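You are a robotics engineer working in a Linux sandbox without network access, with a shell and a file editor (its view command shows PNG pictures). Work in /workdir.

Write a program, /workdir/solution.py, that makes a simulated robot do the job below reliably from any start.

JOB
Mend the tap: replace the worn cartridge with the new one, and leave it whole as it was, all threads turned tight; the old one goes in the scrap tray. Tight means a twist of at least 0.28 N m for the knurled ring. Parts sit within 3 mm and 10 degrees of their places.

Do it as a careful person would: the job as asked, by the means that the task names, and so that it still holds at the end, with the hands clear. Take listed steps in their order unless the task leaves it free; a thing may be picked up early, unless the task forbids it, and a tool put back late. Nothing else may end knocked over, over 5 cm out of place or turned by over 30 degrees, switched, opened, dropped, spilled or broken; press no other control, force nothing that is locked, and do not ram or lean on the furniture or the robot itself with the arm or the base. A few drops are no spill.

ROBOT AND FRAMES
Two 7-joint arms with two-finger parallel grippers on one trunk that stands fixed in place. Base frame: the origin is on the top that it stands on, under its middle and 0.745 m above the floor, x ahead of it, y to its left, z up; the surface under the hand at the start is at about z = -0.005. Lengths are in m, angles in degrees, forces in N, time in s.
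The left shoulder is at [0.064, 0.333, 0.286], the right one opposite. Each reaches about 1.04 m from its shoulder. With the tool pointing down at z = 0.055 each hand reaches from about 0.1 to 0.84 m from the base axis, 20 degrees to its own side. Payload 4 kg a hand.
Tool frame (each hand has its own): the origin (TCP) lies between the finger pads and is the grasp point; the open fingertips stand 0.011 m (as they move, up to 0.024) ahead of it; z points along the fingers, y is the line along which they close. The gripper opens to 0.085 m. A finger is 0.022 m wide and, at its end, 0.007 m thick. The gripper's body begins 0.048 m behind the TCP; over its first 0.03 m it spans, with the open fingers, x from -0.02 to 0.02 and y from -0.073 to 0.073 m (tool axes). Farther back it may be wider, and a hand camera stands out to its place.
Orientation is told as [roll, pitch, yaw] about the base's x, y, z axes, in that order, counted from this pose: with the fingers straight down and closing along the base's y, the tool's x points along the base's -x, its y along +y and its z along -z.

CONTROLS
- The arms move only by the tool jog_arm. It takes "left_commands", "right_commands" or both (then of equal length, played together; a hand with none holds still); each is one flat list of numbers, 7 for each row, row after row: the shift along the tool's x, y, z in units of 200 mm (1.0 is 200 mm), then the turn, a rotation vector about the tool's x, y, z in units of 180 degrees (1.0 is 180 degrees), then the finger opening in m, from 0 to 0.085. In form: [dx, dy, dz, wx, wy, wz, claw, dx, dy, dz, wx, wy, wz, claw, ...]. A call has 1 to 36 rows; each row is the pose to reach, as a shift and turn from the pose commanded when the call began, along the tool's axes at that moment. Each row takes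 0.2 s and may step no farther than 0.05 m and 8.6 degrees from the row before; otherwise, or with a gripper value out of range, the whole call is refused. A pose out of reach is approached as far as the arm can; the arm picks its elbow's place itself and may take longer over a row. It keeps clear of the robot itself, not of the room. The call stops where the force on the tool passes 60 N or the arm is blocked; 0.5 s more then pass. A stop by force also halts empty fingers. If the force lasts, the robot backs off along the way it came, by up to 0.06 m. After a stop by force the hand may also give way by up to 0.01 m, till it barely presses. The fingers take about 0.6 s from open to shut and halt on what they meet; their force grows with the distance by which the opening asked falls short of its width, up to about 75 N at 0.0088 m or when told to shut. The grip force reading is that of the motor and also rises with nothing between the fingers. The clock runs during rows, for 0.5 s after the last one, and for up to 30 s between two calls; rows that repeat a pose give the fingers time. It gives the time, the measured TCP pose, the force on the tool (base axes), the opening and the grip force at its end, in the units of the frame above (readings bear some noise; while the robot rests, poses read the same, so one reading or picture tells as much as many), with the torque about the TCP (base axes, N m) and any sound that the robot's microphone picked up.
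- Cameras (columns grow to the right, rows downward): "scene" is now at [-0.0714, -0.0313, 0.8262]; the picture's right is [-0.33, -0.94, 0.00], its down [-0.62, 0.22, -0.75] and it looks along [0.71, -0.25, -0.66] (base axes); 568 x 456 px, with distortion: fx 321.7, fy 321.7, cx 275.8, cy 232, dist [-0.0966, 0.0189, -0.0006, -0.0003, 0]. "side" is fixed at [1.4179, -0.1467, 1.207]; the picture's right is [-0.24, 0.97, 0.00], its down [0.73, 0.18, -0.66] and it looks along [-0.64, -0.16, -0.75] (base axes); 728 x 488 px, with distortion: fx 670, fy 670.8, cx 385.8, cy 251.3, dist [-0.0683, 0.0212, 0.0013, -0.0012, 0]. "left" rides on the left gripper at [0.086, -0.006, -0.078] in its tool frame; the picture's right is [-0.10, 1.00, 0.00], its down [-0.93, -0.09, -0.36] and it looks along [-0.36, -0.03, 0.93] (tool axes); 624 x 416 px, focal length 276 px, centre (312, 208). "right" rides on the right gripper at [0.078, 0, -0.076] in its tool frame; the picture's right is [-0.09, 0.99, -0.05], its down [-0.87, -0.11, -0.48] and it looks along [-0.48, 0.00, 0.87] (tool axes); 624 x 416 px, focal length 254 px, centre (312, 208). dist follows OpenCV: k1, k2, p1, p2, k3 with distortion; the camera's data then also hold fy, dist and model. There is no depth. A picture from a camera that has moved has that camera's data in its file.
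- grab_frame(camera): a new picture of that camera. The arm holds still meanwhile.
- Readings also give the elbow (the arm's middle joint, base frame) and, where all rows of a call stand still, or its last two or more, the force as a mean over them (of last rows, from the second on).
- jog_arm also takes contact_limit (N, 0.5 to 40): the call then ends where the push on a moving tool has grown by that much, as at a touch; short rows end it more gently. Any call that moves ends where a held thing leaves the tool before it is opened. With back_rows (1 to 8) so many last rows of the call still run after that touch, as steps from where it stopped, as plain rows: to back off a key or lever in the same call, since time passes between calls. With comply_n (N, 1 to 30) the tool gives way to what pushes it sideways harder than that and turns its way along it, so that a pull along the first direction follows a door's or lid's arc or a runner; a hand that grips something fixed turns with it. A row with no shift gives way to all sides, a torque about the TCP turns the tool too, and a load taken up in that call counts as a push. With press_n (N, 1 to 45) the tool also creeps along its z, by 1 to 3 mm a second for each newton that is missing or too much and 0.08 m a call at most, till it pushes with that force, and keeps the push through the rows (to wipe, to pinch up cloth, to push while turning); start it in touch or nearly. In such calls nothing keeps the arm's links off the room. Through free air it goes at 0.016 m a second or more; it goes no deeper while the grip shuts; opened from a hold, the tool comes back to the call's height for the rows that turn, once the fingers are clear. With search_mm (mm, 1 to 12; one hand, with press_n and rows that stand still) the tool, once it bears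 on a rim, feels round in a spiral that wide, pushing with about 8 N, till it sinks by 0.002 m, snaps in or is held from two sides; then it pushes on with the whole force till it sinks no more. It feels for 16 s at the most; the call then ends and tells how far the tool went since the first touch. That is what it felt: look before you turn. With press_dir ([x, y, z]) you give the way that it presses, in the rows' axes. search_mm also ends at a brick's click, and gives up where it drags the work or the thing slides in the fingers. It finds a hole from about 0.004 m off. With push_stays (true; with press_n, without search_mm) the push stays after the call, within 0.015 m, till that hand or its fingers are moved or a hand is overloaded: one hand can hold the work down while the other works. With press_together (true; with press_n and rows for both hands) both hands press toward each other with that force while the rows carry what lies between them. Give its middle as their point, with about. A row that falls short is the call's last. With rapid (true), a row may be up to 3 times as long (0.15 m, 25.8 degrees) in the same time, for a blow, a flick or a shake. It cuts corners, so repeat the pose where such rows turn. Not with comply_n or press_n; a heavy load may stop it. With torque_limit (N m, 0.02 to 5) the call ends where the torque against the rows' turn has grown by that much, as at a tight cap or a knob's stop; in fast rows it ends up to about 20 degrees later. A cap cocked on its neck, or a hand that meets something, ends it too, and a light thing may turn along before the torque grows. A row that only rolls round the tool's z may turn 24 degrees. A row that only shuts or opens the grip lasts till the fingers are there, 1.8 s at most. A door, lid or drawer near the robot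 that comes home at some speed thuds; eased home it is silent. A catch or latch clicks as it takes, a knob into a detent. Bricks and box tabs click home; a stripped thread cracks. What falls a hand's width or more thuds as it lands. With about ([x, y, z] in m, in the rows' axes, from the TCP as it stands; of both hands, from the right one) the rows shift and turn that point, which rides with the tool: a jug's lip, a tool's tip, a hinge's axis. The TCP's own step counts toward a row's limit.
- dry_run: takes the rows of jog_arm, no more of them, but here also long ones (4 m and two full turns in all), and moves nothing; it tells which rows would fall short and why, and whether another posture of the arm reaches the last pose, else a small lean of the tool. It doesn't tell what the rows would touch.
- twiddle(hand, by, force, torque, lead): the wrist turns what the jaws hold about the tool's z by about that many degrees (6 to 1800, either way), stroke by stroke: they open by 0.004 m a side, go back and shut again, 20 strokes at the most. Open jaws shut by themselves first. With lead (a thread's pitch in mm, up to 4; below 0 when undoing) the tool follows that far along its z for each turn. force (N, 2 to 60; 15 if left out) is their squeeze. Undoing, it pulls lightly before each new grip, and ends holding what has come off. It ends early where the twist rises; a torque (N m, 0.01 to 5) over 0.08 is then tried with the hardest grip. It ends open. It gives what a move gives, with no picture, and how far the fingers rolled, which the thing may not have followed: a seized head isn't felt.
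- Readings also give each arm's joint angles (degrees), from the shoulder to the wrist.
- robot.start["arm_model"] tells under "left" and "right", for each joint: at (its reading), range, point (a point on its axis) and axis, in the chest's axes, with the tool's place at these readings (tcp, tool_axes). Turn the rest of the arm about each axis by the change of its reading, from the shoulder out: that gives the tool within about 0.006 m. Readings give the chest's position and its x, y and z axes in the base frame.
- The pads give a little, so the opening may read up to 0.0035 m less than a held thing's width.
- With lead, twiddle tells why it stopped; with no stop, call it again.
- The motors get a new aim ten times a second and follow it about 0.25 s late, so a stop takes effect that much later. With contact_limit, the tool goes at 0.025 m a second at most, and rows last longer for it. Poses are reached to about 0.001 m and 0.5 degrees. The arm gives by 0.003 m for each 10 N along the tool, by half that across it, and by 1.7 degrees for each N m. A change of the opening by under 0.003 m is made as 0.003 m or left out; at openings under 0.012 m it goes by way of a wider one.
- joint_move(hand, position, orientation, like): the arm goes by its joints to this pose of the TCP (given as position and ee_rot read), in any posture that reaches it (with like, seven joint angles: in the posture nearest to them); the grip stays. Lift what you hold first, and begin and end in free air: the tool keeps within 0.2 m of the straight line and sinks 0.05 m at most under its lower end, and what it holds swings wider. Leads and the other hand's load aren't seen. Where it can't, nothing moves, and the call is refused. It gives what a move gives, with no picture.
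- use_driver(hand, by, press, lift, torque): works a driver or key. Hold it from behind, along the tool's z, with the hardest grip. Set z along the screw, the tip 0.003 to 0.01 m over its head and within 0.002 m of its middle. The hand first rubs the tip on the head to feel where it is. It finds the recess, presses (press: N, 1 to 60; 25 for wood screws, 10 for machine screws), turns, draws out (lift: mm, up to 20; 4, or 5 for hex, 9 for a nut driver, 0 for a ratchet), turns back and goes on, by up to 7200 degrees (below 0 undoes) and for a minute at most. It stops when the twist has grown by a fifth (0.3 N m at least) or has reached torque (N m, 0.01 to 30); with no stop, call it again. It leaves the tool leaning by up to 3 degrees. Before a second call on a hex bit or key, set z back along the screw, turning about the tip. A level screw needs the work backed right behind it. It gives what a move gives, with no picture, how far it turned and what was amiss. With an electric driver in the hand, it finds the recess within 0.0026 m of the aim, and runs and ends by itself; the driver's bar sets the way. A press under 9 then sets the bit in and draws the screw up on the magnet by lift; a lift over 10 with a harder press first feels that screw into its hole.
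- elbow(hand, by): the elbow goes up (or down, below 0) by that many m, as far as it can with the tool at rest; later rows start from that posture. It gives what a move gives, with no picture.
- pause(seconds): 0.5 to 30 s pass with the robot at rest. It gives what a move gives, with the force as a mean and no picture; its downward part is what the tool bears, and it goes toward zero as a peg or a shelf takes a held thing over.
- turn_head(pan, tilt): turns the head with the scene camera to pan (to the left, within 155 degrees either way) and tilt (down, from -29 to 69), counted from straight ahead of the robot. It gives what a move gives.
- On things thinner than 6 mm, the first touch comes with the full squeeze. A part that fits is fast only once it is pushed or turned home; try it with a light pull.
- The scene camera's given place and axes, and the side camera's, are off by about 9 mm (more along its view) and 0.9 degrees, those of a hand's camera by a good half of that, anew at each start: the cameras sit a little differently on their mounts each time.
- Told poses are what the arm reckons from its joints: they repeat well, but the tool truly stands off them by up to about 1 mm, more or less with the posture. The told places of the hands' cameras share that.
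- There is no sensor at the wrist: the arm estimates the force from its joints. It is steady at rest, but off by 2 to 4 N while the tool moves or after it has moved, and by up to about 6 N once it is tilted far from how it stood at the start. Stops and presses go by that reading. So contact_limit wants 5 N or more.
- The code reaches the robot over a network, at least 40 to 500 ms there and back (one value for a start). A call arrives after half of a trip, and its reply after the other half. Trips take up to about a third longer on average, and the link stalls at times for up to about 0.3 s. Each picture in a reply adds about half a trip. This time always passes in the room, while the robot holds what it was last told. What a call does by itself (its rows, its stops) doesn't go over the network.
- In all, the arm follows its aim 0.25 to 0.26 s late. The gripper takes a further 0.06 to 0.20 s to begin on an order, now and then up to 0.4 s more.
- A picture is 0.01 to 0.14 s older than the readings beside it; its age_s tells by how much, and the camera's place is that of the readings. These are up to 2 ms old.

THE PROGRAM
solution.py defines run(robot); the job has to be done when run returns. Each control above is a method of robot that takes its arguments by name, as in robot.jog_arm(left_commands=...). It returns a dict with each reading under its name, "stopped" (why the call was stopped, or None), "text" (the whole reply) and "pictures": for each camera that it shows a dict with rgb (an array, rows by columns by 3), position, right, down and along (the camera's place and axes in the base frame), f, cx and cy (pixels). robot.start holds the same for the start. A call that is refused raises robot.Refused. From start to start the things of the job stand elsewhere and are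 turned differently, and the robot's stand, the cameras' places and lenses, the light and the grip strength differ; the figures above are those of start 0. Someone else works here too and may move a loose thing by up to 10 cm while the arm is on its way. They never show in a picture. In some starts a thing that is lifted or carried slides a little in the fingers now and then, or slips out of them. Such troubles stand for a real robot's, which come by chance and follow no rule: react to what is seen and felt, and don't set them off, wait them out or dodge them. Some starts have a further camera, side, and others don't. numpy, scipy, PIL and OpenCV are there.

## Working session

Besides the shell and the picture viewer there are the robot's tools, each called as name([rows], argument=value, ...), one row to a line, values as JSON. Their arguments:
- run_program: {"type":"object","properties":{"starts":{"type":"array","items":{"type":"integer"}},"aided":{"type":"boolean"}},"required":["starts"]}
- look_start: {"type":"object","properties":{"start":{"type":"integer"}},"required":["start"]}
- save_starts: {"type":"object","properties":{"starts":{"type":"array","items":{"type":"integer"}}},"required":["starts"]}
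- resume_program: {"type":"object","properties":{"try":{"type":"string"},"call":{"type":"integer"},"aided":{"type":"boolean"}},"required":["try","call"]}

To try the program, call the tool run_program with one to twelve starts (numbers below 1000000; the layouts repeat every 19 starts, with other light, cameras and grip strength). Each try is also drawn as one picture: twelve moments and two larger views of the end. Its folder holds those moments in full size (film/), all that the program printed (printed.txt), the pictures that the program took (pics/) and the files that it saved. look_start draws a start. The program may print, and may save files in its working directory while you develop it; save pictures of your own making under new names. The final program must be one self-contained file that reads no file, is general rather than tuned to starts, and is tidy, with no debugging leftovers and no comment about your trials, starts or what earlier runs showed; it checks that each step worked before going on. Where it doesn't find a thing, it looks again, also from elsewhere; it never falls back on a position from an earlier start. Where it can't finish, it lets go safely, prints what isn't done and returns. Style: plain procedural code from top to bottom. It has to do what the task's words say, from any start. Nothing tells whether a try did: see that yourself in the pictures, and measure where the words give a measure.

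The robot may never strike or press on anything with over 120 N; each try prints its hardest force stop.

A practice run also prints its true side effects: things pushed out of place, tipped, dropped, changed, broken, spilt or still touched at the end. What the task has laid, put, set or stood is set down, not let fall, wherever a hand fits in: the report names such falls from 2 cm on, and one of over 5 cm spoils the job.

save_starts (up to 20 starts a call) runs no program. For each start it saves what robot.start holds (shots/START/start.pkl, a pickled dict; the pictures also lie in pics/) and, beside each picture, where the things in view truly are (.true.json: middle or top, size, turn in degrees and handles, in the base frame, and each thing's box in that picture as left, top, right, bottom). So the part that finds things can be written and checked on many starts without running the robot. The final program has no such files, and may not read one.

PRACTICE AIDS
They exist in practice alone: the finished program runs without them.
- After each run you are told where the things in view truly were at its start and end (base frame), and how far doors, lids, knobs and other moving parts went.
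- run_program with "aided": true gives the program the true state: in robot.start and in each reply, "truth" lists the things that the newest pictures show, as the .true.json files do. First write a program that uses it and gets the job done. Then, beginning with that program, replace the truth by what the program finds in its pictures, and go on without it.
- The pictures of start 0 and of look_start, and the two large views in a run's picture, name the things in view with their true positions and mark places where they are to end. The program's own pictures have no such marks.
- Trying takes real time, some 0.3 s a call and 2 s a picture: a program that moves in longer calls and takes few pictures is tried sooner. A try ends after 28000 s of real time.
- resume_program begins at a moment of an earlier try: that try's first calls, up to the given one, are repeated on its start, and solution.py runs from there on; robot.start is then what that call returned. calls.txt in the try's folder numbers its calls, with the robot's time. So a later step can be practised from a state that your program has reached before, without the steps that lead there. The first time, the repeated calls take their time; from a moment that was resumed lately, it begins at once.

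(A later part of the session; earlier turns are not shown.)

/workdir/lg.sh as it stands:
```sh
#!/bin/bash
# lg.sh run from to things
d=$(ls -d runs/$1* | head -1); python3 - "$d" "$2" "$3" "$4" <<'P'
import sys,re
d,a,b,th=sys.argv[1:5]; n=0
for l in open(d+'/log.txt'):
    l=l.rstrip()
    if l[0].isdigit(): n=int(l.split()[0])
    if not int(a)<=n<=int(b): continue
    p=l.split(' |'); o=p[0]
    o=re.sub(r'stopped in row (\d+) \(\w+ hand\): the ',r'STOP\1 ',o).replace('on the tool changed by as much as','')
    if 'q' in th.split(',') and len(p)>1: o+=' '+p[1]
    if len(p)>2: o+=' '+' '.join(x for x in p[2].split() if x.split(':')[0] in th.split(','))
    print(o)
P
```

```bash
cd /workdir && sed -n 520,900p src/job.py; cat src/debug.py; cat e6.py
```

```text
def hand_over(giver, taker, grasp):
    """Pass a part from hand to hand, high in front of the chest."""
    axes = meeting_axes(giver, giver.held, grasp)
    stages = (giver, giver.held, 0.1), (taker, grasp, 0.1), (giver, giver.held, 0), (taker, grasp, 0.06)
    for arm, wish, back in stages:
        place, frame = hand_pose(wish, MEETING, axes)
        taker.opening = grasp.width + PLAY
        move_exactly(arm, place - back * frame[:, 2], *yaw_and_lean(frame))
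    take(taker, grasp, place)
    let_go(giver, 0.1)
    slide(taker, -0.1 * frame[:, 2], 0.015)


def turn_over(job, second, third):
    """Pass the held part to the other hand and back. If it is left in that hand, that sets it down."""
    arm, helper = job.arm, job.helper
    rise(job)
    swing(arm, 0)
    try:
        swing(helper, 0)
        hand_over(arm, helper, second)
        hand_over(helper, arm, third)
    finally:
        for each in (arm, helper):
            with suppress(Trouble):
                move(each, high_place(each, 0), 180, UPRIGHT)
        if helper.held:
            with suppress(Trouble):
                swing(arm, 90 * arm.side)
                swing(helper, outward(helper, job.tap.place))
                park(altered(job, arm=helper))
        swing(helper, 90 * helper.side)
        swing(arm, outward(arm, job.tap.place))


def stand_up(job, name, middle, axes):
    """Take a part that lies anyhow, turn it over if need be, and stand it in a good place."""
    plans = [(merit, grasp, *plan_relay(job, grasp)) for merit, grasp in best_grasps(job, name, middle, axes)]
    _, grasp, _, *relay = max(plans, key=lambda plan: plan[0] + min(plan[2], 0.006))
    pick_up(job, grasp, middle, axes)
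    if relay:
        turn_over(job, *relay)
    park(job)


# ---------------------------------------------------------------- taking the tap apart

def helper_side(job):
    """1 if the other arm is on the tap's left, -1 if on its right."""
    return np.sign(heading(job.tap.yaw + 90) @ (shoulder(job.helper) - shoulder(job.arm))[:2])


def hold_tap_down(job):
    """Press the other hand's fingertips on the slab beside the column, leaning away from the working hand."""
    helper, tap, side = job.helper, job.tap, helper_side(job)
    tips, tip = on_tap(tap, [0, 52 * side, SLAB_TOP]), [0, 0, tip_length(SHUT)]
    place, frame = pose(job.arm)
    things, worker = obstacles(job, above=0.06), place + hand_points(width(job.arm)) @ frame.T
    choices = []
    for degrees, yaw in product((20, 26, 32), wrist_yaw(helper, tips, np.arange(-135, 136, 15))):
        lean = lean_to_reach(helper, tips, yaw, tip, lean_toward(tap.yaw - 90 * side, degrees))
        axes = tool_axes(yaw, lean)
        tcp = tips - axes @ tip
        room = min(2 * clearance(things, SHUT, tcp, axes), clearance(worker, SHUT, tcp, axes), 0.05)
        choices.append((room - 0.0002 * degrees, tcp, yaw, lean))
    _, tcp, yaw, lean = max(choices, key=MERIT)
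    aside = at(heading(tap.yaw + 90 * side), 0)
    helper.opening = SHUT
    swing(helper, outward(helper, tips) + 45 * helper.side)
    job.way_back = [helper.aim[0]]
    for place in (at(tcp + 0.09 * aside, 0.38), tcp + 0.09 * aside + [0, 0, 0.08]):
        move(helper, place, yaw, lean_to_reach(helper, place, yaw, lean=lean))
        ask(helper, "elbow", hand=helper.hand, by=0.3)
        helper.aim = pose(helper)
        job.way_back.append(place)
    move(helper, tcp + [0, 0, 0.012], yaw, lean, step=0.015, rest=1)
    job.way_back.append(helper.aim[0])
    free = push(helper)
    if not touch_down(helper, tcp[2] - 0.01):
        raise Trouble("the other hand did not meet the slab")
    press(helper, free + 38)


def release_tap(job):
    """Take the other hand back the way it came."""
    helper = job.helper
    if job.way_back:
        ease(helper)
        while job.way_back:
            place, (yaw, lean) = job.way_back.pop(), yaw_and_lean(helper.aim[1])
            move(helper, place, yaw, lean_to_reach(helper, place, yaw, lean=lean if job.way_back else UPRIGHT))
        swing(helper, 90 * helper.side)


def draw_out(job, name):
    """Draw the held part off the tap. If it sits so tight that the loose tap would come along, hold that down."""
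    clear = job.arm.aim[0][2] + PARTS[name].travel * job.tap.scale / 1000
    if not pull(job.arm, clear, 11):
        hold_tap_down(job)
        came = pull(job.arm, clear, 40)
        release_tap(job)
        if not came:
            raise Trouble(f"the {name} is stuck")


def feel_column(job, tcp):
    """Squeeze the ring from two sides to learn the column's place better than by eye; tells whether it is there."""
    arm, part, yaw = job.arm, PARTS["ring"], wrist_yaw(job.arm, tcp, 45)
    felt = tcp.copy()
    come_over(job, part, tcp, yaw)
    for yaw in (yaw, yaw - 90):
        if not squeeze(job, part, felt, yaw):
            return False
        stand(arm, 2)
        closing = pose(arm)[1][:, 1]
        felt += closing * (closing @ (position(arm) - felt))
        grip(arm, open_for(job, part))
    follow_tap(job)
    if apart(felt, job.tap.place) < 0.005:
        job.felt_offset, job.tap.place = job.felt_offset + felt[:2] - job.tap.place, felt[:2]
    return True


def turn_back(job, tcp, angle):
    """Open the fingers round the ring and bring the wrist back to this angle for the next stroke."""
    arm = job.arm
    ease(arm)
    grip(arm, open_for(job, PARTS["ring"]))
    back = -arm.side * arm.reply[arm.hand + "_joint angles"][6] - angle
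    back += wrap(yaw_and_lean(arm.aim[1])[0] - wrist_yaw(arm, tcp, angle) - back)
    if abs(back) > 12:
        roll(arm, np.clip(back, -STROKE, STROKE))
    move(arm, tcp, wrist_yaw(arm, tcp, angle), UPRIGHT, rest=1)


def unscrew(job, tcp):
    """Undo the ring, which the fingers are shut on, till it lifts. Pressing keeps the tap still as it breaks loose."""
    arm = job.arm
    press(arm, 22)
    roll(arm, -40, 5, PITCH)
    ease(arm)
    for stroke in range(16):
        roll(arm, -STROKE + (40 if stroke == 0 else 0), lead=PITCH)
        tcp = tcp + [0, 0, PITCH * STROKE / 360 if stroke < 8 else 0]
        if stroke >= 2:
            before, free = position(arm)[2], push(arm)
            shift(arm, 0.0045, 0.0025)
            if position(arm)[2] > before + 0.003 and push(arm) > min(free, 0) - 6:
                hold(job, "ring", 0)
                if pull(arm, before + PARTS["ring"].travel / 1000, 11):
                    return
        turn_back(job, tcp, -STROKE / 2)
        grip(arm, SHUT)
    raise Trouble("the ring does not come off")


def take_off(job, name):
    """Take a part off the tap; tells whether it was still on it."""
    arm, part = job.arm, PARTS[name]
    follow_tap(job)
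    arm.opening = open_for(job, part)
    if name == "ring" and not feel_column(job, grip_place(job, part, job.tap.place, part.seat)):
        let_go(arm)
        return False
    tcp = grip_place(job, part, job.tap.place, part.seat)
    yaw = work_yaw(job, -90 * helper_side(job))
    if name == "lever":
        yaw = wrist_yaw(arm, tcp, wrap(wrist_angle(arm, tcp, job.tap.yaw), 180))
    if name == "ring":
        yaw = wrist_yaw(arm, tcp, -STROKE / 2)
    move(arm, arm.aim[0], yaw, UPRIGHT)
    come_over(job, part, tcp, yaw)
    if not squeeze(job, part, tcp, yaw):
        let_go(arm)
        return False
    if name == "ring":
        unscrew(job, tcp)
    else:
        hold(job, name, yaw - job.tap.yaw)
        draw_out(job, name)
    return True


def put_aside(job, name):
    """Stand a part on the mat: off the tap or, if it isn't there, from wherever it lies."""
    if name in job.loose:
        return
    if take_off(job, name):
        park(job)
    else:
        stand_up(job, name, *find_fallen(job, name))


def scrap(job, name):
    """Take the worn cartridge out, or up from where it lies, and set it down in the tray."""
    if name in job.loose or not take_off(job, name):
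        lying = standing(job, name, job.loose.pop(name)) if name in job.loose else find_fallen(job, name)
        pick_up(job, best_grasps(job, name, *lying)[0][1], *lying)
    for _ in range(3):
        place = locate(job, "tray").place
        if set_down(job, at(place, level(job.tap, 4))) < 0.009:
            break
    let_go(job.arm)
    job.loose[name] = SimpleNamespace(place=place, yaw=0)
    if apart(locate(job, "tray").place, place) > 0.02:
        raise Trouble("the tray is not under the worn cartridge")


# ---------------------------------------------------------------- putting it together

def fit_on(job, name, yaw, slack, newtons):
    """Lower the held part onto the tap and press it in, till it is within slack of its seat."""
    arm, part = job.arm, PARTS[name]
    home = grip_place(job, part, job.tap.place, part.seat)
    move(arm, at(home, arm.aim[0][2]), yaw, UPRIGHT)
    move_exactly(arm, home + [0, 0, (part.travel + 4) / 1000], yaw)
    for twist in (5, -10, None):
        touch_down(arm, home[2] - 0.008)
        if position(arm)[2] > home[2] + slack:
            ease(arm)
            stand(arm, 5, press_n=12, search_mm=4)
            arm.aim = pose(arm)
            touch_down(arm, home[2] - 0.012)
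        press(arm, newtons)
        if position(arm)[2] < home[2] + slack:
            return
        ease(arm)
        if twist is None:
            raise Trouble(f"the {name} does not go in")
        shift(arm, 0.004, 0.002)
        roll(arm, twist)


def check_seat(job, name):
    """Feel the top of a part on the tap; if it stands proud, press it home."""
    part = PARTS[name]
    top = level(job.tap, part.seat + part.height)
    opening = 0.029 * job.tap.scale if name in ("ring", "dome") else SHUT
    follow_tap(job)
    proud = sound(job, job.tap.place, top, 0.018, opening) - top
    if proud > 0.0012 and name != "ring":
        press(job.arm, 45)
        ease(job.arm)
        proud = position(job.arm)[2] - tip_length(opening) - top
    shift(job.arm, 0.03, 0.015)
    if abs(proud) > 0.0022:
        raise Trouble(f"the {name} sits {proud * 1000:.0f} mm off its height")


def tighten(job):
    """Turn the ring on in small steps from a fresh grip, and tell whether it came to hold against a firm twist."""
    arm = job.arm
    free = arm.reply[arm.hand + "_torque"][2]
    grip(arm, SHUT)
    press(arm, 22)
    for _ in range(10):
        roll(arm, 5, 2.5, PITCH)
        twists, lags = [], []
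        for _ in range(2):
            stand(arm)
            twists.append(arm.reply[arm.hand + "_torque"][2] - free)
            lags.append(twist_between(pose(arm)[1], arm.aim[1])[2])
        if np.mean(twists) > TIGHT and np.mean(lags) > 1.7 * TIGHT:
            return True
    return False


def screw_down(job):
    """Screw the ring, which lies on its thread between the fingers, down till it is tight."""
    arm, part = job.arm, PARTS["ring"]
    tcp = grip_place(job, part, position(arm), part.seat)
    for _ in range(16):
        stopped = roll(arm, STROKE, lead=PITCH, torque_limit=0.3)
        turn_back(job, tcp, STROKE / 2)
        if stopped:
            if tighten(job):
                return
            turn_back(job, tcp, STROKE / 2)
        grip(arm, SHUT)
        press(arm, 10)
    raise Trouble("the ring does not come tight")


def put_on(job, name):
    """Fetch a part from the mat, or afresh from the tap if it sat wrong there, and fit it."""
    arm = job.arm
    put_aside(job, name)
    fetch(job, name)
    follow_tap(job)
    if name == "ring":
        fit_on(job, name, wrist_yaw(arm, job.tap.place, STROKE / 2), 0.013, 10)
        screw_down(job)
    else:
        yaw = work_yaw(job) if name == "dome" else job.tap.yaw + yaw_and_lean(arm.held.frame)[0]
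        fit_on(job, name, yaw, 0.008, 42)
    ease(arm)
    let_go(arm)
    check_seat(job, name)


def finish(job):
    """See that the lever points along the spout, and take the hand away."""
    tap = job.tap
    job.arm.opening = WIDE
    for angle in (0, 50, -50):
        view = read_cues(look_down_on(job, on_tap(tap, [60, 0, 0]), 0.33, angle), job.mat)
        hub, yaw, score = find_lever(view, tap.place, 0.02, level(tap, PARTS["lever"].seat), tap.scale)
        if score > 0.22 and apart(hub, tap.place) < 0.004 and abs(wrap(yaw - tap.yaw)) < 8:
            return
    raise Trouble("the lever is not seen in its place")


# ---------------------------------------------------------------- the job

def get_clear(job):
    """After trouble: stand what the hand holds on the mat, let go of what is fast, and take both hands away."""
    arm = job.arm
    release_tap(job)
    ease(arm)
    if arm.held and pull(arm, min(arm.aim[0][2] + 0.045, job.tap.floor + CLEAR_OF_TAP), 11):
        park(job)
    elif arm.opening < WIDE:
        grip(arm, width(arm) + 0.012)
    rise(job)


def give_up(job):
    """Set down what the hand still holds, right where it is."""
    if job.arm.held:
        with suppress(Trouble):
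            touch_down(job.arm, job.tap.floor)
            ease(job.arm)
            let_go(job.arm, 0.08)


STEPS = [
    ("measure the tap", survey),
    ("take the lever off", put_aside, "lever"),
    ("take the dome off", put_aside, "dome"),
    ("unscrew the ring", put_aside, "ring"),
    ("put the worn cartridge in the tray", scrap, "worn cartridge"),
    ("put the new cartridge in", put_on, "new cartridge"),
    ("screw the ring tight", put_on, "ring"),
    ("put the dome on", put_on, "dome"),
    ("put the lever on", put_on, "lever"),
    ("check the whole tap", finish),
]


def try_step(job, title, step, *arguments):
    """Do a step, beginning it again after trouble, and tell whether it worked."""
    for job.attempt in range(6):
        try:
            if job.arm.held:
                get_clear(job)
            step(job, *arguments)
            return True
        except Trouble as trouble:
            print(f"Trying to {title}: {trouble}.")
        try:
            get_clear(job)
        except Trouble as trouble:
            print(f"Trying to get clear: {trouble}.")
    return False


def run(robot):
    job = SimpleNamespace(fix=np.zeros(6), felt_offset=np.zeros(2), loose={}, way_back=[])
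    try:
        choose_hand(job, robot)
    except Trouble as trouble:
        print(f"Nothing is done: {trouble}.")
        return
    for done, step in enumerate(STEPS):
        if not try_step(job, *step):
            give_up(job)
            print("Not done: " + "; ".join(title for title, *_ in STEPS[done:]) + ".")
            return
    print("The tap is mended, and the worn cartridge is in the tray.")

# ---- development only
import time, pickle, json, sys
_T0=time.time(); _D={'n':0,'pics':0}
class _Spy:
    def __init__(s,robot,limit=1600,secs=5400):
        s._r=robot; s.start=robot.start; s.Refused=robot.Refused; s._limit=limit; s._secs=secs; s._log=open('log.txt','w'); s.truth=robot.start.get('truth'); s.last=robot.start; s.heard=[]
    def __getattr__(s,name):
        f=getattr(s._r,name)
        def g(**kw):
            if _D['n']-_D.get('n0',0)>s._limit or time.time()-_T0>s._secs: raise SystemExit('budget')
            r=f(**kw)
            if name!='dry_run': _D['n']+=1
            if r.get('heard'): s.heard.append(str(r['heard']))
            fr=sys._getframe(1); names=[]
            while fr and len(names)<6:
                if fr.f_code.co_name not in('ask','jog','stand','shift','try_step','_w','<module>','run','_run_code','_run_module_as_main','<listcomp>'): names.append(fr.f_code.co_name)
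                fr=fr.f_back
            who='<'.join(names[:3])
            if name=='grab_frame':
                cam=kw['camera']; pic=dict(r['pictures'][cam]); pic['truth']=r.get('truth'); pic['read']={k:v for k,v in s.last.items() if k not in('pictures','text','truth')}; pic['cam']=cam; pic['who']=who; J=_D.get('job'); pic['state']=J and {k:getattr(J,k,None) for k in('tap','fix','loose','felt_offset')}
                pickle.dump(pic,open('p%03d.pkl'%_D['n'],'wb')); line='%d pic %s %s'%(_D['n'],cam,who)
            elif name=='dry_run': line='dry '+r['text'][:200]
            else:
                s.last=r
                h=kw.get('hand') or ('left' if 'left_commands' in kw else 'right')
                ex={k:v for k,v in r.items() if not k.startswith(('left_','right_','chest','head','stopped')) and 'joints allow' not in k and k not in('pictures','text','truth','clock','arm_model')}
                line=' '.join(map(str,[_D['n'],who,'t',r['clock'],[round(1000*x,1) for x in r[h+'_position']],r[h+'_ee_rot'],'F',r[h+'_contact_force'],'T',r[h+'_torque'],'w',round(1000*r[h+'_gripper_width'],1),(r['stopped'] or '')[:60]+('(M)' if 'now the measured one' in r['text'] else ''),ex or ''])).replace(', ',' ')
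                line+=' |q '+' '.join('%.0f'%x for x in r[h+'_joint angles'])
                if r.get('truth'): line+=' |'+' '.join('%s:%s/%.0f/%s'%(t['name'].split()[1 if t['name'].startswith('tap') else 0][:4],','.join('%.0f'%(1000*x) for x in t['centre']),t['yaw'],t['tilt']) for t in r['truth'] if 'centre' in t and 'leaf' not in t['name'] and 'board' not in t['name'])
            s._log.write(line+'\n'); s._log.flush()
            return r
        return g

def _log(*a):
    _D['spy']._log.write('## '+' '.join(map(str,a)).replace('\n',' ')+'\n'); _D['spy']._log.flush()
def _wrap(name,show):
    f=globals()[name]
    def _w(*a,**k):
        r=f(*a,**k); _log(name,show(a,r)); return r
    globals()[name]=_w
np.set_printoptions(precision=4,suppress=True,linewidth=200)
_wrap('spot',lambda a,r:(a[2],r)); _wrap('find_round',lambda a,r:(a[1],r)); _wrap('find_lever',lambda a,r:r); _wrap('calibrate',lambda a,r:r); _wrap('track_slab',lambda a,r:r); _wrap('search_slab',lambda a,r:r)
_wrap('sound',lambda a,r:'off %.1f'%(1000*(r-a[2]))); _wrap('free_place',lambda a,r:(a[1],r)); _wrap('grip_yaws',lambda a,r:(a[1],r)); _wrap('feel_column',lambda a,r:a[0].felt_offset)
_wrap('still_there',lambda a,r:(a[1],r)); _wrap('likely_places',lambda a,r:np.round(r,3).tolist()); _wrap('examine',lambda a,r:(a[1],round(r[0],2),r[1],r[2][:,2],r[2][:,0]))
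_wrap('pick_up',lambda a,r:'w%.3f d%s phi%.0f'%(a[1].width,a[1].depth,slant(a[1].frame)))
_try=try_step
def try_step(job,title,*a):
    _D['job']=job; _log('STAGE',title,_D['n'],' '.join(_D['spy'].heard)); _D['spy'].heard.clear()
    st={k:v for k,v in vars(job).items() if k not in('arm','helper')}; st['hand']=job.arm.hand; st['n']=_D['n']; st['opening']=job.arm.opening; st['model']={h.hand:h.model for h in(job.arm,job.helper)}
    pickle.dump(st,open('state%d.pkl'%[s[0] for s in STEPS].index(title),'wb'))
    return _try(job,title,*a)
_print=print
def print(*a): _print(*a,'[%d]'%_D['n']); _log('PRINT',*a)
_run=run
def run(robot):
    import traceback
    _D['spy']=robot=_Spy(robot)
    try:
        if '_RESUME' in globals():
            st=pickle.loads(_RESUME[1]); _D['n']=_D['n0']=st.pop('n'); robot.start=dict(robot.start,arm_model=st.pop('model')); job=SimpleNamespace(**st)
            job.arm=make_arm(robot,st['hand']); job.helper=make_arm(robot,'left' if st['hand']=='right' else 'right'); job.arm.opening=st['opening']
            for step in STEPS[_RESUME[0]:_RESUME[2]]:
                if not try_step(job,*step): print('gave up'); break
        else: _run(robot)
    except (Exception,SystemExit): print('CRASH',traceback.format_exc()[-700:])
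    _log('END',' '.join(robot.heard),'real %.0f'%(time.time()-_T0))

import random
def _drop(job,name):
    rng=_D.setdefault('rng',random.Random(int(job.tap.scale*1e6))); arm=job.arm
    put_aside(job,name); fetch(job,name); p=free_place(job,name); y=wrist_yaw(arm,p); hover(job,p,y)
    o=outward(arm,p); side=rng.choice([-1,1])
    move(arm,at(p,0.22),y,lean_toward(o+90*side,rng.choice([55,70])),rest=1)
    grip(arm,width(arm)+0.012); _log('DROP',name); hover(job,p,y)
STEPS[4:4]=[s for k,n in enumerate(('lever','dome','lever','dome','new cartridge','ring')) for s in (('drop %d'%k,_drop,n),('recover %d'%k,put_aside,n))]
```

```bash
cd /workdir && cat src/seeing0.py src/seeing1.py src/seeing2.py src/seeing3.py src/seeing4.py
```

```text
# ---------------------------------------------------------------- pictures

def make_view(picture, fix=np.zeros(6)):
    """A picture with its camera; fix corrects the camera's told place (mm) and turn, in its own axes."""
    told = np.array([picture["right"], picture["down"], picture["along"]], float).T
    view = SimpleNamespace(rgb=np.array(picture["rgb"], np.float32), told=told,
                           told_place=np.array(picture["position"], float),
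                           focal=np.array([picture["f"], picture.get("fy", picture["f"])]),
                           centre=np.array([picture["cx"], picture["cy"]]) - 0.5, dist=picture.get("dist"))
    view.clear = np.ones(view.rgb.shape[:2], np.float32)
    return refit(view, fix)


def refit(view, fix):
    view.place, view.frame = view.told_place + view.told @ fix[:3] / 1000, view.told @ turn(fix[3:])
    return view


def project(view, points):
    local = (np.asarray(points) - view.place) @ view.frame
    flat = local[..., :2] / np.maximum(local[..., 2:], 1e-4)
    if view.dist is not None:
        square = np.minimum((flat ** 2).sum(-1, keepdims=True), 2.0)
        flat = flat * (1 + view.dist[0] * square + view.dist[1] * square ** 2)
    return np.clip(flat * view.focal + view.centre, -9000, 9000)


def unproject(view, pixels, z):
    """Where the rays through these pixels of a hand's camera meet the level z."""
    flat = (np.asarray(pixels, float) - view.centre) / view.focal
    rays = np.concatenate([flat, np.ones_like(flat[..., :1])], -1) @ view.frame.T
    return view.place + rays * (z - view.place[2]) / rays[..., 2:]


def sample(image, pixels):
    """The image's values at these pixels; 0 outside it."""
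    listed = np.asarray(pixels, np.float32).reshape(-1, 2)
    padded = np.pad(listed, ((0, -len(listed) % 512), (0, 0))).reshape(-1, 512, 2)
    values = cv2.remap(image, padded, None, cv2.INTER_LINEAR)
    return values.reshape(-1, *image.shape[2:])[:len(listed)].reshape(*np.shape(pixels)[:-1], *image.shape[2:])


def tints(rgb):
    """Brightness, redness and blueness on a log scale, so that shade and a colour cast only shift them."""
    r, g, b = np.moveaxis(np.log(rgb + 8), -1, 0)
    return np.stack([g, r - (g + b) / 2, b - g], -1)


def blur(image, sigma):
    return cv2.GaussianBlur(image, (0, 0), sigma)


def clear_of(view, hulls, margin):
    """Which pixels are still clear once these convex groups of points, and a margin round them, are hidden."""
    clear = view.clear.copy()
    for points in hulls:
        outline = cv2.convexHull(np.int32(project(view, points).round()))
        cv2.fillConvexPoly(clear, outline, 0)
        cv2.polylines(clear, [outline], True, 0, 2 * margin + 1)
    return clear


# ---------------------------------------------------------------- finding the tap

def search_slab(view, middle, half, floor, yaws):
    """The best place for a pale slab on an even, cooler ground: its score, the column's place and the spout's way."""
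    cell, best = 0.005, (-np.inf, None, None)
    image = np.dstack([tints(blur(view.rgb, 0.8)), view.clear])
    square = grid([0, 0], half + 0.12, cell, 0) * 1000
    long, wide = round((SLAB_FRONT - SLAB_BACK) / 2000 / cell), round(SLAB_SIDE / 1000 / cell)
    probes = [(np.array([a * long, b * wide * 0.6]), np.array([a, 0])) for a in (-1, 1) for b in (-1, 1)]
    probes += [(np.array([a * long * 0.55, b * wide]), np.array([0, b])) for a in (-1, 0, 1) for b in (-1, 1)]
    for yaw in yaws:
        points = placed(square, middle, floor + SLAB_TOP / 1000, yaw, 1.0)
        top = sample(image, project(view, points))
        strips = [cv2.blur(top, (2, 8)), cv2.blur(top, (8, 2))]
        steps, around = [], []
        for point, normal in probes:
            inner, outer, beyond = (np.roll(strips[abs(normal[1])], -np.int32(point + k * normal), (1, 0))
                                    for k in (-1.5, 2, 6))
            seen = (inner[..., 3] > 0.99) & (beyond[..., 3] > 0.99)
            paler, warmer = inner[..., :2].sum(-1) - outer[..., :2].sum(-1), inner[..., 1] - beyond[..., 1]
            steps.append(seen * np.clip(np.minimum(paler / 0.3, np.minimum(warmer, 0.65 - warmer) / 0.15), -1, 1)
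                         + 0.1 * seen * np.clip(paler, -1, 1))
            around.append(beyond[..., 1:3])
        uneven = np.abs(around - np.median(around, 0)).sum(-1)
        score = np.mean(steps, 0) - 3 * np.minimum(uneven, 0.15).mean(0)
        spot = np.unravel_index(score.argmax(), score.shape)
        if score[spot] > best[0]:
            best = score[spot], points[spot][:2] - (SLAB_FRONT + SLAB_BACK) / 2000 * heading(yaw), yaw
    return best


def slab_outline():
    """Points along the slab's upper edges, each with its outward normal, in mm."""
    along, across = np.linspace(SLAB_BACK + 7, SLAB_FRONT - 7, 30), np.linspace(7 - SLAB_SIDE, SLAB_SIDE - 7, 34)
    rows = [(u, side * SLAB_SIDE, SLAB_TOP, 0, side, 0) for side in (-1, 1) for u in along]
    rows += [(u, v, SLAB_TOP, side, 0, 0) for side, u in ((-1, SLAB_BACK), (1, SLAB_FRONT)) for v in across]
    return np.array(rows)[:, :3], np.array(rows)[:, 3:]


def tap_hulls(tap):
    """The column, the spout and the lever's handle."""
    column = np.vstack([circle(30, SLAB_TOP), circle(25, 165)])
    return [on_tap(tap, hull) for hull in (column, box((0, 140), (-14, 14), (70, 110)),
                                           box((0, 88), (-10, 10), (150, 165)))]


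def slab_lines(tap):
    """The ends of the slab's twelve edges."""
    ends = box((SLAB_BACK, SLAB_FRONT), (-SLAB_SIDE, SLAB_SIDE), (0, SLAB_TOP))
    return [on_tap(tap, [a, b]) for a, b in combinations(ends, 2) if (a != b).sum() == 1]


def slab_edges(view, tap, reach):
    """Where the slab's outline shows against the mat, within reach (mm) of where it is thought to be."""
    points, normals = slab_outline()
    offsets = np.arange(-reach - 4, reach + 4.01, 0.25)
    lines = on_tap(tap, points[:, None] + normals[:, None] * offsets[:, None])
    pixels = project(view, lines)
    usable = sample(clear_of(view, tap_hulls(tap), 2), pixels).min(1) > 0.99
    usable &= ((view.place - on_tap(tap, points)) * (lines[:, -1] - lines[:, 0])).sum(1) < 0
    colours = sample(blur(view.rgb, 0.8), pixels)
    fall = -ndimage.gaussian_filter1d(colours[..., 0], 2, order=1)
    peak = fall[:, 16:-16].argmax(1) + 16
    rows = np.arange(len(points))
    step = tints(colours[rows, peak - 15]) - tints(colours[rows, peak + 15])
    usable &= (step[:, 0] + step[:, 1] > 0.12) & (step[:, 1] > 0.06)
    before, middle, after = (fall[rows, peak + k] for k in (-1, 0, 1))
    share = np.clip((after - before) / np.maximum(4 * middle - 2 * before - 2 * after, 1e-6), -1, 1)
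    found = pixels[rows, peak] + (pixels[rows, peak + 1] - pixels[rows, peak]) * share[:, None]
    tangent = project(view, on_tap(tap, points + np.cross(normals, [0, 0, 1]))) - project(view, on_tap(tap, points))
    across = tangent[:, ::-1] * [1, -1] / np.linalg.norm(tangent, axis=1, keepdims=True)
    return points[usable], found[usable], across[usable]


def find_dots(view, near, z, scale, reach):
    """The pixels of the lever's red and blue dot, if they lie within reach of a place at height z."""
    points = grid(near, reach + 0.012, 0.0005, z)
    top = sample(view.rgb * view.clear[..., None], project(view, points))
    spots = []
    for tint in (top[..., 0] - np.maximum(top[..., 1], top[..., 2]), top[..., 2] - top[..., 0]):
        peaks = blur(tint, 2.5) - blur(tint, 8)
        rows, columns = np.nonzero((peaks == ndimage.maximum_filter(peaks, 9)) & (peaks > 6))
        spots.append([(peaks[r, c], r, c, peaks) for r, c in zip(rows, columns)
                      if min(r, c) > 6 and max(r, c) < len(top) - 7])
    gap = np.linalg.norm(DOTS[0] - DOTS[1]) * scale / 0.5
    pairs = [(a, b) for a in spots[0] for b in spots[1] if abs(np.hypot(a[1] - b[1], a[2] - b[2]) / gap - 1) < 0.3]
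    if not pairs:
        return None
    middles = []
    for height, r, c, peaks in max(pairs, key=lambda pair: pair[0][0] * pair[1][0]):
        weights = np.maximum(peaks[r - 6:r + 7, c - 6:c + 7] - height / 2, 0)[..., None]
        middles.append((points[r - 6:r + 7, c - 6:c + 7] * weights).sum((0, 1)) / weights.sum())
    return project(view, middles)


def changed(tap, change):
    """The tap moved by so many mm in x and y, degrees, mm in z and percent of its size."""
    return SimpleNamespace(place=tap.place + change[:2] / 1000, yaw=tap.yaw + change[2],
                           floor=tap.floor + change[3] / 1000, scale=tap.scale + change[4] / 100)


def edge_errors(view, tap, edges):
    points, pixels, across = edges
    return ((project(view, on_tap(tap, points)) - pixels) * across).sum(1)


def calibrate(views, tap, fix, touches=()):
    """Fit the tap and the camera's fix to pictures of the whole tap and to touches (height in the model, z)."""
    dots = [find_dots(view, tap.place, level(tap, DOTS[0, 2]), tap.scale, 0.035) for view in views]

    def errors(x):
        guess, parts = changed(tap, x[:5]), [x[5:] / [4, 4, 6, 0.4, 0.4, 0.4]]
        for view, edges, pixels in zip(views, outlines, dots):
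            refit(view, x[5:])
            parts.append(edge_errors(view, guess, edges))
            if pixels is not None:
                parts += [(project(view, on_tap(guess, DOTS)) - pixels).ravel()] * 6
        parts += [[(level(guess, height) - z) * 1000] * 12 for height, z in touches]
        return np.concatenate(parts + parts[:1] * 3)

    for reach in (22, 10, 4):
        outlines = [slab_edges(refit(view, fix), tap, reach) for view in views]
        found = least_squares(errors, np.r_[np.zeros(5), fix], loss="soft_l1" if reach > 4 else "cauchy")
        tap, fix = changed(tap, found.x[:5]), found.x[5:]
    agree = sum((abs(edge_errors(refit(view, fix), tap, edges)) < 1.2).sum() for view, edges in zip(views, outlines))
    return tap, fix, agree / len(views)


def track_slab(view, tap, reaches=(9, 3)):
    """The tap as one picture shows it, or None if its slab is not near there."""
    for reach in reaches:
        edges = slab_edges(view, tap, reach)
        if len(edges[0]) < 25:
            return None
        found = least_squares(lambda x: np.r_[edge_errors(view, changed(tap, np.r_[x, 0, 0]), edges), x / 30],
                              np.zeros(3), loss="soft_l1", f_scale=0.5)
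        tap = changed(tap, np.r_[found.x, 0, 0])
    agree, sides = abs(found.fun[:-3]) < 1.5, abs(edges[0][:, 1]) == SLAB_SIDE
    return tap if min((agree & sides).sum(), (agree & ~sides).sum()) >= 8 and agree.mean() > 0.6 else None


# ---------------------------------------------------------------- finding the loose things

# How the round parts look when they stand: a cue, its weight, and the circle (radius and height in mm) where it shows.
LOOKS = {
    "ring": [("edge", 0.25, 12.5, 17.7), ("edge", 0.25, 20.3, 17.7), ("brass", 0.5, 16.5, 17.5),
             ("brass", -0.3, 31, 8)],
    "dome": [("edge", 0.4, 13, 20), ("edge", 0.3, 18.2, 20), ("edge", 0.3, 24.4, 14), ("brass", -0.3, 20, 16),
             ("blue", -0.5, 15, 20), ("red", -0.5, 28, 5)],
    "new cartridge": [("edge", 0.2, 17.4, 30), ("blue", 0.4, 16, 29), ("blue", 0.2, 16, 8), ("blue", 0.2, 10.5, 52),
                      ("blue", -0.3, 3, 72), ("blue", -0.2, 22, 20)],
}


def ramp(values, low, high):
    return np.clip((values - low) / (high - low), 0, 1)


def read_cues(view, mat):
    """Maps of colours and edges. Colours are judged against the mat's, at those of its points that are in view."""
    smooth = blur(view.rgb, 0.7)
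    pixels = project(view, mat)
    seen = sample(view.clear, pixels) > 0.99
    ground = sample(smooth, pixels[seen]) if seen.sum() > 20 else smooth[view.clear > 0]
    light, red, blue = np.moveaxis(tints(smooth) - np.median(tints(ground), 0), -1, 0)
    slopes = cv2.Sobel(np.sqrt(smooth), -1, 1, 0) + 1j * cv2.Sobel(np.sqrt(smooth), -1, 0, 1)
    edge = (slopes ** 2).sum(-1) / ((abs(slopes) ** 2).sum(-1) + 12)
    view.cues = {"edge": np.dstack([edge.real, edge.imag]) * view.clear[..., None]}
    for name, cue in (("blue", ramp(blue / 2 - red, 0.3, 0.6)), ("red", ramp(red + blue / 2, 0.45, 0.7)),
                      ("brass", ramp(-blue, 0.15, 0.4) * ramp(red, 0.1, 0.25)),
                      ("mat", ramp(np.hypot(red, blue), 0.17, 0.1) * ramp(abs(light + 0.2), 0.8, 0.6))):
        view.cues[name] = np.float32(cue * view.clear)
    return view


def edge_match(view, points, tangents):
    """How well the picture's edges follow a model's, point by point, from 0 to 1."""
    pixels = project(view, points)
    way = project(view, points + tangents) - pixels
    angle = 2 * np.arctan2(way[..., 1], way[..., 0])
    edge = sample(view.cues["edge"], pixels)
    return np.maximum(-edge[..., 0] * np.cos(angle) - edge[..., 1] * np.sin(angle), 0)


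def find_round(view, name, near, reach, floor, scale):
    """The best place for a round part that stands at the height floor, and its score."""
    for half, cell, count in ((reach, 0.0015, 12), (0.003, 0.00025, 48)):
        places = grid(near, half, cell, floor)[:, :, None]
        score = 0
        for cue, weight, radius, height in LOOKS[name]:
            rim = circle(radius, height, count) * scale / 1000
            values = (edge_match(view, places + rim, np.cross(rim, [0, 0, 0.01])) if cue == "edge"
                      else sample(view.cues[cue], project(view, places + rim)))
            score = score + weight * values.mean(-1)
        score = blur(score, 0.0005 / cell)
        near = places.reshape(-1, 3)[score.argmax(), :2]
    return near, score.max()


def find_rib(view, place, floor, scale):
    """The way that the cartridge's rib points, seen from straight above, or None. It is square to the stem."""
    yaws = np.arange(360.0)
    rib, beside = box((19.3, 20.3), (-2, 0, 2), [29]), box((18.5, 19.5), (-8, -6.5, 6.5, 8), [29])
    blue = [[sample(view.cues["blue"], project(view, placed(points, place, floor, yaw, scale))).mean()
             for yaw in yaws] for points in (rib, beside)]
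    score = ndimage.gaussian_filter1d(np.subtract(*blue), 3, mode="wrap")
    top = blur(sample(view.rgb[..., 0], project(view, grid(place, 0.008, 0.00025, floor + 0.072 * scale))), 2)
    square = np.angle(((cv2.Scharr(top, -1, 1, 0) + 1j * cv2.Scharr(top, -1, 0, 1)) ** 4).sum(), deg=True) / 4
    off = wrap(square - yaws[score.argmax()], 90)
    return yaws[score.argmax()] + off if score.max() > 0.4 and abs(off) < 12 else None


def find_lever(view, near, reach, floor, scale):
    """The place of the lever's hub, the way of its handle, and a score."""
    z = floor + (DOTS[0, 2] - 138) * scale / 1000
    dots = find_dots(view, near, z, scale, reach + 0.008)
    if dots is None:
        return near, 0, 0
    red, blue = unproject(view, dots, z)[:, :2]
    handle = np.array([(u, v, 17 + 0.11 * u) for u in np.linspace(26, 78, 12) for v in (-10, 10)])
    yaws = bearing(blue - red) - 90 + np.arange(-12, 12.1, 0.5)
    hubs = [(red + blue) / 2 - DOTS[0, 0] * scale / 1000 * heading(yaw) for yaw in yaws]
    score = [edge_match(view, placed(handle, hub, floor, yaw, scale), at(heading(yaw), 0) / 1000).mean()
             for hub, yaw in zip(hubs, yaws)]
    score = ndimage.gaussian_filter1d(score, 1.5)
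    return hubs[score.argmax()], yaws[score.argmax()], score.max()


def find_tray(view, near, reach, floor):
    """The middle and sides of the red tray, or None; its turn is told only if all of it is in view."""
    cell = 0.002
    points = grid(near, reach + 0.08, cell, floor + 0.018)
    pixels = project(view, points)
    red = cv2.morphologyEx(np.uint8(sample(view.cues["red"], pixels) > 0.5), cv2.MORPH_CLOSE, np.ones((3, 3)))
    hidden = cv2.dilate(np.uint8(sample(view.clear, pixels) < 0.99), np.ones((5, 5)))
    trays = []
    for contour in cv2.findContours(red, cv2.RETR_EXTERNAL, cv2.CHAIN_APPROX_NONE)[0]:
        middle, sides, yaw = cv2.minAreaRect(contour)
        filled = cv2.contourArea(cv2.convexHull(contour)) / max(sides[0] * sides[1], 1)
        whole = hidden[contour[:, 0, 1], contour[:, 0, 0]].mean() < 0.12
        if max(sides) * cell < 0.17 and (filled > 0.8 or not whole) and min(sides) * cell > (0.06 if whole else 0.04):
            trays.append(SimpleNamespace(place=points[0, 0, :2] + np.array(middle) * cell, yaw=yaw if whole else None,
                                         sides=np.array(sides) * cell))
    return min(trays, key=lambda tray: (tray.yaw is None, apart(tray.place, near)), default=None)


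def around_slab(tap):
    points, normals = slab_outline()
    return on_tap(tap, np.vstack([(points + normals * gap) * [1, 1, 0] for gap in (25, 40)]))


def find_mat(views, tap):
    """Points of the oblong mat that any of these pictures shows bare, and how much room each has around it."""
    cell = 0.005
    square = grid([0, 0], 0.45, cell, 0) * 1000
    middle, size = on_tap(tap, [50, 0, 0]), (round(MAT[0] / cell), round(MAT[1] / cell))
    fits = []
    for yaw in tap.yaw + np.arange(-20, 21, 2):
        points = placed(square, middle, tap.floor, yaw, 1.0)
        votes = np.array([sample(np.dstack([view.cues["mat"], view.clear]), project(view, points)) for view in views])
        cover = cv2.blur((2 * votes[..., 0] - votes[..., 1]).sum(0) / np.maximum(votes[..., 1].sum(0), 1), size)
        cover[abs(square).max(-1) > 70] = -1
        inside = abs(square - square.reshape(-1, 3)[cover.argmax()])[..., :2] < np.multiply(MAT, 500)
        fits.append((cover.max(), points, inside.all(-1) & (votes[..., 0].max(0) > 0.5)))
    _, points, bare = max(fits, key=MERIT)
    bare = ndimage.binary_opening(bare & ~over_slab(tap, points), iterations=2)
    return points[bare], ndimage.distance_transform_edt(bare)[bare] * cell


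# ---------------------------------------------------------------- finding a part that lies anyhow

def skin(name):
    """Points on a part's edges and round faces: each with the way its line runs and the normals on either side."""
    section, rows, none = np.array(PARTS[name].section, float), [], np.zeros(3)
    for first, second in zip(section, np.roll(section, -1, 0)):
        for point in circle(first[0], first[1], int(np.pi * first[0])) if first[0] else ():
            rows.append((point, np.cross([0, 0, 1 / first[0]], point), none, none))
        length = np.linalg.norm(second - first)
        out, up = (second - first) / length
        for angle in range(0, 360, 10) if up and first[0] else ():
            normals = [at(up * heading(angle + side), -out) for side in (-5, 5)]
            rows += [(at(r * heading(angle), z), at(out * heading(angle), up), *normals)
                     for r, z in np.linspace(first, second, int(length / 2) + 2)[1:-1]]
    if name == "lever":
        rows += [(point, [1, 0, 0.11], none, none) for point in handle_points(range(22, 83, 3), (-10, 10), (-2, 2))]
        rows += [(point, [0, 1, 0], none, none) for point in handle_points([85.5], range(-6, 7, 3), (-2, 2))]
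        rows += [(point, [1, 0, 0], none, none) for point in box((-3, -1, 1, 3), (-4.7, 4.7), [0])]
        rows += [(point, [0, 1, 0], none, none) for point in box((-4.7, 4.7), (-3, -1, 1, 3), [0])]
    return np.moveaxis(np.array(rows, np.float32), 1, 0)


@cache
def aspects(name):
    """The lines that a part shows from each of many sides: the sides, points on the lines, their ways and length."""
    points, ways, before, after = skin(name)
    solid = np.zeros((320, 120), np.uint8)
    cv2.fillPoly(solid, [np.int32(np.multiply(PARTS[name].section, 4))], 1)
    solid = cv2.erode(solid, np.ones((5, 5)))
    heights = np.linspace(-1, 1, 500)
    sides = np.array([at(np.sqrt(1 - z * z) * heading(137.5 * i), z) for i, z in enumerate(heights)])
    picks, lengths = [], []
    for side in sides:
        lines = np.flatnonzero((before @ side) * (after @ side) <= 0)
        u, v, z = np.moveaxis(points[lines, None] + np.outer(np.geomspace(1.5, 90, 45), side), -1, 0)
        hidden = sample(solid, np.dstack([np.hypot(u, v), z]) * 4) > 0
        if name == "lever":
            hidden |= (abs(u - 43) < 42) & (abs(v) < 9.7) & (abs(z - 17 - 0.11 * u) < 2)
        lines = lines[~hidden.any(1)]
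        crowded = cKDTree(np.cross(points[lines], side)).query_ball_point(np.cross(points[lines], side), 1.7)
        kept = np.zeros(len(lines), bool)
        for i, near in enumerate(crowded):
            kept[i] = not kept[near].any()
        lines = lines[kept]
        picks.append(lines[np.linspace(0, len(lines) - 1, 90).astype(int)])
        lengths.append(len(lines))
    return cKDTree(sides), (points - middle_of(name))[picks], ways[picks], lengths / np.mean(lengths)


def air_under(tap, name, middles, frames):
    """How far a part in each of these poses would have to sink to meet the slab or the mat."""
    body = body_points(tap, name, middles, frames)
    return (body[..., 2] - level(tap, SLAB_TOP * over_slab(tap, body))).min(1)


def pose_scores(views, name, middles, frames, tap, stride=1):
    """How well a part's lines, in each of these poses, lie on the edges in the pictures; less for a sunken pose."""
    sides, points, ways, lengths = aspects(name)
    to_base, total = np.swapaxes(frames, 1, 2) * tap.scale / 1000, 0
    for view in views:
        toward = np.einsum("ni,nij->nj", view.place - middles, frames)
        side = sides.query(toward / np.linalg.norm(toward, axis=1, keepdims=True))[1]
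        lines = middles[:, None] + points[side, ::stride] @ to_base
        pixels = project(view, lines)
        way = (project(view, lines + ways[side, ::stride] @ to_base) - pixels) @ [1, 1j]
        way = (way / np.maximum(abs(way), 1e-9)) ** 2
        cosine, sine, chance = np.moveaxis(sample(view.edges, pixels), -1, 0)
        match = np.maximum(-cosine * way.real - sine * way.imag, 0) - chance
        lopsided = abs(((match - match.mean(1, keepdims=True)) * way).mean(1))
        total += (match.mean(1) - lopsided) * lengths[side] ** 0.25
    return total / len(views) + 20 * np.minimum(air_under(tap, name, middles, frames) + 0.009, 0)


def softened(view, sigma):
    """A picture with its edges spread out, and with the match that a line gets by chance at each pixel."""
    edge = view.cues["edge"]
    spread = blur(edge, sigma) * max(1, 0.8 * sigma)
    chance = (0.4 * blur(np.linalg.norm(spread, axis=-1), 20) + 0.1) * view.clear
    return SimpleNamespace(**vars(view), edges=np.dstack([spread, chance]))


def bustle(views, points):
    """How much the pictures show edges that run all ways around these points."""
    votes = 0
    for view in views:
        edge = view.cues["edge"]
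        busy = blur(np.linalg.norm(edge, axis=-1), 10) - np.linalg.norm(blur(edge, 10), axis=-1)
        votes += sample(np.dstack([busy, blur(view.clear, 10)]), project(view, points))
    return blur(votes[..., 0] / np.maximum(votes[..., 1], 1), 1)


def likely_places(views, earlier, tap, mat):
    """Places on and near the mat where a thing seems to lie; first those where the earlier pictures show none."""
    points = grid(tap.place, 0.55, 0.004, level(tap, 15))
    points[over_slab(tap, points), 2] = level(tap, SLAB_TOP + 15)
    astray = np.where(over_slab(tap, points), 0, cKDTree(mat[:, :2]).query(points[..., :2])[0])
    now, nearness, places = bustle(views, points), ramp(astray, 0.25, 0.02), []
    for signs in [now - 1.2 * bustle(earlier, points)] * 3 + [now * ramp(astray, 0.06, 0.02)] * 3:
        places.append(points.reshape(-1, 3)[(signs * nearness).argmax(), :2])
        nearness[apart(points, places[-1]) < 0.06] = 0
    return places


def find_pose(views, name, place, tap):
    """The pose at about this place in which a part fits the pictures best: a score, its middle and its axes."""
    luck, found = np.random.default_rng(0), []
    body = body_points(tap, name, np.zeros(3), np.eye(3))
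    stages = [(sigma, stride, kept, rounds, [softened(view, sigma) for view in views])
              for sigma, stride, kept, rounds in ((2.5, 3, 1000, 25), (1.3, 2, 300, 35), (0.5, 1, 30, 80))]
    rests = [(0, 0), (180, -3), (90, 8), (-90, 8)] if name == "lever" else [(0, 0), (180, 0), (90, 0)]
    for rest in rests + [None]:
        count = 15000 if rest else 60000
        tilts = np.tile(rest, (count, 1)) if rest else luck.uniform(-1, 1, (count, 2)) * [180, 50]
        frames = Rotation.from_euler("xyz", np.c_[tilts, luck.uniform(0, 360, count)], degrees=True).as_matrix()
        within = (luck.choice(body, count) + luck.choice(body, count)) / 2
        middles = at(place, 0) - np.einsum("nij,nj->ni", frames, within) + luck.normal(0, 0.008, (count, 3))
        middles[:, 2] -= air_under(tap, name, middles, frames)
        freedom = [0.001, 0.001, 0.0015] + ([0, 0, 4] if rest else [4, 4, 4])
        for sigma, stride, kept, rounds, soft in stages:
            scores = pose_scores(soft, name, middles, frames, tap, stride)
            best = np.argsort(-scores)[:kept]
            middles, frames, scores = middles[best], frames[best], scores[best]
            for _ in range(rounds):
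                steps = luck.normal(0, sigma, (kept, 6)) * luck.uniform(0.2, 1.6, (kept, 1)) ** 2 * freedom
                tried = middles + steps[:, :3], turn(steps[:, 3:]) @ frames
                gained = pose_scores(soft, name, *tried, tap, stride)
                better = gained > scores
                middles[better], frames[better], scores[better] = tried[0][better], tried[1][better], gained[better]
        found.append((scores.max() * (1 if rest else 0.85), middles[scores.argmax()], frames[scores.argmax()]))
    return max(found, key=MERIT)
```

```bash
cd /workdir && cat g.sh; cat pv.py; cat dev.py; cat e5.py; cat sm.py; ls runs | tail -30
```

```text
#!/bin/bash
./lg.sh $1 $2 $3 $4 | grep -v " pic \|raise_elbow\|look_down_on\|<swing\|swing<\|ease<\|find_round\|find_lever" | sed -E 's/ T \[[^]]*\]//; s/ t [0-9.]+//; s/np.float64//g; s/array//g; s/namespace//; s/([0-9])\.[0-9]([] ])/\1\2/g; s/force on the tool changed//' | cut -c1-${5:-170}; echo
import sys,pickle,glob,cv2
from mont import mont
ims=[];lab=[]
for a in sys.argv[3:]:
    r,n=a.split(':'); fs=glob.glob('runs/'+r+'/p[0-9]*.pkl'); f=max((f for f in fs if int(f.split('/p')[-1][:-4])<=int(n)),key=lambda f:int(f.split('/p')[-1][:-4]))
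    p=pickle.load(open(f,'rb')); ims.append(cv2.resize(p['rgb'][:,:,::-1],(624,416))); lab.append(r[9:]+':'+f.split('/p')[-1][:-4])
mont(ims,int(sys.argv[1]),'tmp/m.png',lab,float(sys.argv[2])); print(lab)
import glob,pickle,json,os,sys,time
import numpy as np,cv2
from mont import mont
np.set_printoptions(precision=2,suppress=True,linewidth=170)
for f in ['src/motion.py']+sorted(glob.glob('src/seeing*.py')): exec(compile(open(f).read(),f,'exec'))
def shot(i):
    s=pickle.load(open(f'shots/{i}/start.pkl','rb')); T={}
    for f in glob.glob(f'shots/{i}/pics/*.true.json'):
        j=json.load(open(f))
        for t in (j if isinstance(j,list) else j.get('things',[])): T[t['name']]=t
    return s,T
def pics(d):
    o=[]
    for f in sorted(glob.glob(d+'/p[0-9]*.pkl')):
        p=pickle.load(open(f,'rb')); p['n']=int(f.split('/p')[-1][:-4]); p['T']={t['name']:t for t in p.get('truth') or [] if 'centre' in t or t['name'] not in [u['name'] for u in p['truth'] if 'centre' in u]}; o.append(p)
    return o
def bgr(a): return np.ascontiguousarray(np.clip(a,0,255).astype(np.uint8)[:,:,::-1])
RUNS=sorted(glob.glob('runs/021*'))
def hv(p,fix=np.zeros(6)):
    r=p['read']; h=p['cam']; v=make_view(p,fix)
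    v.tool=np.array(r[h+'_position']); v.axes=Rotation.from_euler('xyz',r[h+'_ee_rot'],degrees=True).as_matrix()@FINGERS_DOWN
    v.clear=clear_of(v,[v.tool+h_@v.axes.T for h_ in hand_hulls(r[h+'_gripper_width'])],12); return v
def true_tap(P,p=None):
    T=P[1]['T']; m=T['new cartridge']['foot_top_z'][0] if 'new cartridge' in T else P[0]['T']['new cartridge']['foot_top_z'][0]; s=(T['tap lever']['foot_top_z'][1]-m)/0.1665
    s=np.mean([T['mixer tap']['size'][1]/0.170,T['mixer tap']['size'][0]/0.2,s])
    if p is None: return SimpleNamespace(place=np.array(T['chrome dome']['centre'][:2]),floor=m,yaw=T['chrome dome']['yaw']-90,scale=s)
    t=p['T'].get('mixer tap',T['mixer tap']); a=t['yaw']-90
    return SimpleNamespace(place=np.array(t['centre'][:2])-0.0352*s*heading(a),floor=m,yaw=a,scale=s)
CAL=pickle.load(open('tmp/cal.pkl','rb')) if os.path.exists('tmp/cal.pkl') else {}
def true_tray(P): return [t for p in P for t in p['truth'] or [] if 'tray' in t['name'] and 'top' in t][0]

import random
_ask=ask
def ask(arm,control,**kw):
    key=arm.hand+'_commands'
    if control=='jog_arm' and arm.held and arm is _D['job'].arm and len(kw)==1:
        rows=np.array(kw[key]).reshape(-1,7)
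        rng=_D.setdefault('rng',random.Random(int(_D['job'].tap.scale*1e6)))
        fr=sys._getframe(1); names=[]
        while fr: names.append(fr.f_code.co_name); fr=fr.f_back
        tag=(arm.held.name,'put_on' in names)
        if 'travel' in names and 'stand_up' not in names and np.hypot(*(arm.aim[1]@rows[-1,:3])[:2])*0.2>0.06 and tag not in _D.setdefault('tags',set()):
            _D['tags'].add(tag)
            if rng.random()<_P.get(tag,0):
                k=rng.randrange(max(len(rows)-2,1)); rows=np.vstack([rows]+[rows[-1]]*5); rows[k:k+3,6]=arm.held.width+0.006
                kw[key]=[float(x) for x in rows.ravel()]; _log('DROP',tag,k,len(rows))
    return _ask(arm,control,**kw)
_P={('lever',False):0.8,('dome',False):0.6,('ring',False):0.2,('worn cartridge',False):0.25,('new cartridge',True):0.25,('ring',True):0.15,('dome',True):0.2,('lever',True):0.25}
# one-line-per-run summary of logs
import sys,glob,re
for d in sorted(glob.glob('runs/'+sys.argv[1]+'*'),key=lambda d:int(d.split('start')[1])):
    L=open(d+'/log.txt').read().split('\n'); g=lambda k:[l[4+len(k):] for l in L if l.startswith('## '+k)]
    st=''; helped=[]; srch=[]; q3=0
    for l in L:
        if l.startswith('## STAGE'): st=re.search(r'(lever|dome|ring|worn|new|tap)',l).group(1)
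        if ' touch_down<hold_tap_down' in l and st not in helped: helped.append(st)
        if re.match(r'\d+ fit_on',l) and 'first touch' in l: srch.append(st)
    print(d[14:],'snd',' '.join(x[4:] for x in g('sound')),'| felt',re.sub(r'\s+',' ',' '.join(g('feel_column'))).replace('0.00','.'),'| help',*helped,'| search',*srch,'| elb',sum(' raise_elbow' in l for l in L),'tight',sum(' roll<tighten' in l for l in L),'|',' '.join(g('END'))[-9:])
028_start43
028_start45
028_start48
028_start50
028_start51
028_start52
028_start53
028_start54
028_start55
028_start56
029_start10
029_start21
029_start31
029_start38
029_start59
029_start69
029_start70
029_start71
029_start72
029_start73
029_start74
029_start75
030_start21
030_start38
030_start70
030_start73
030_start74
030_start75
030_start83
030_start87
```

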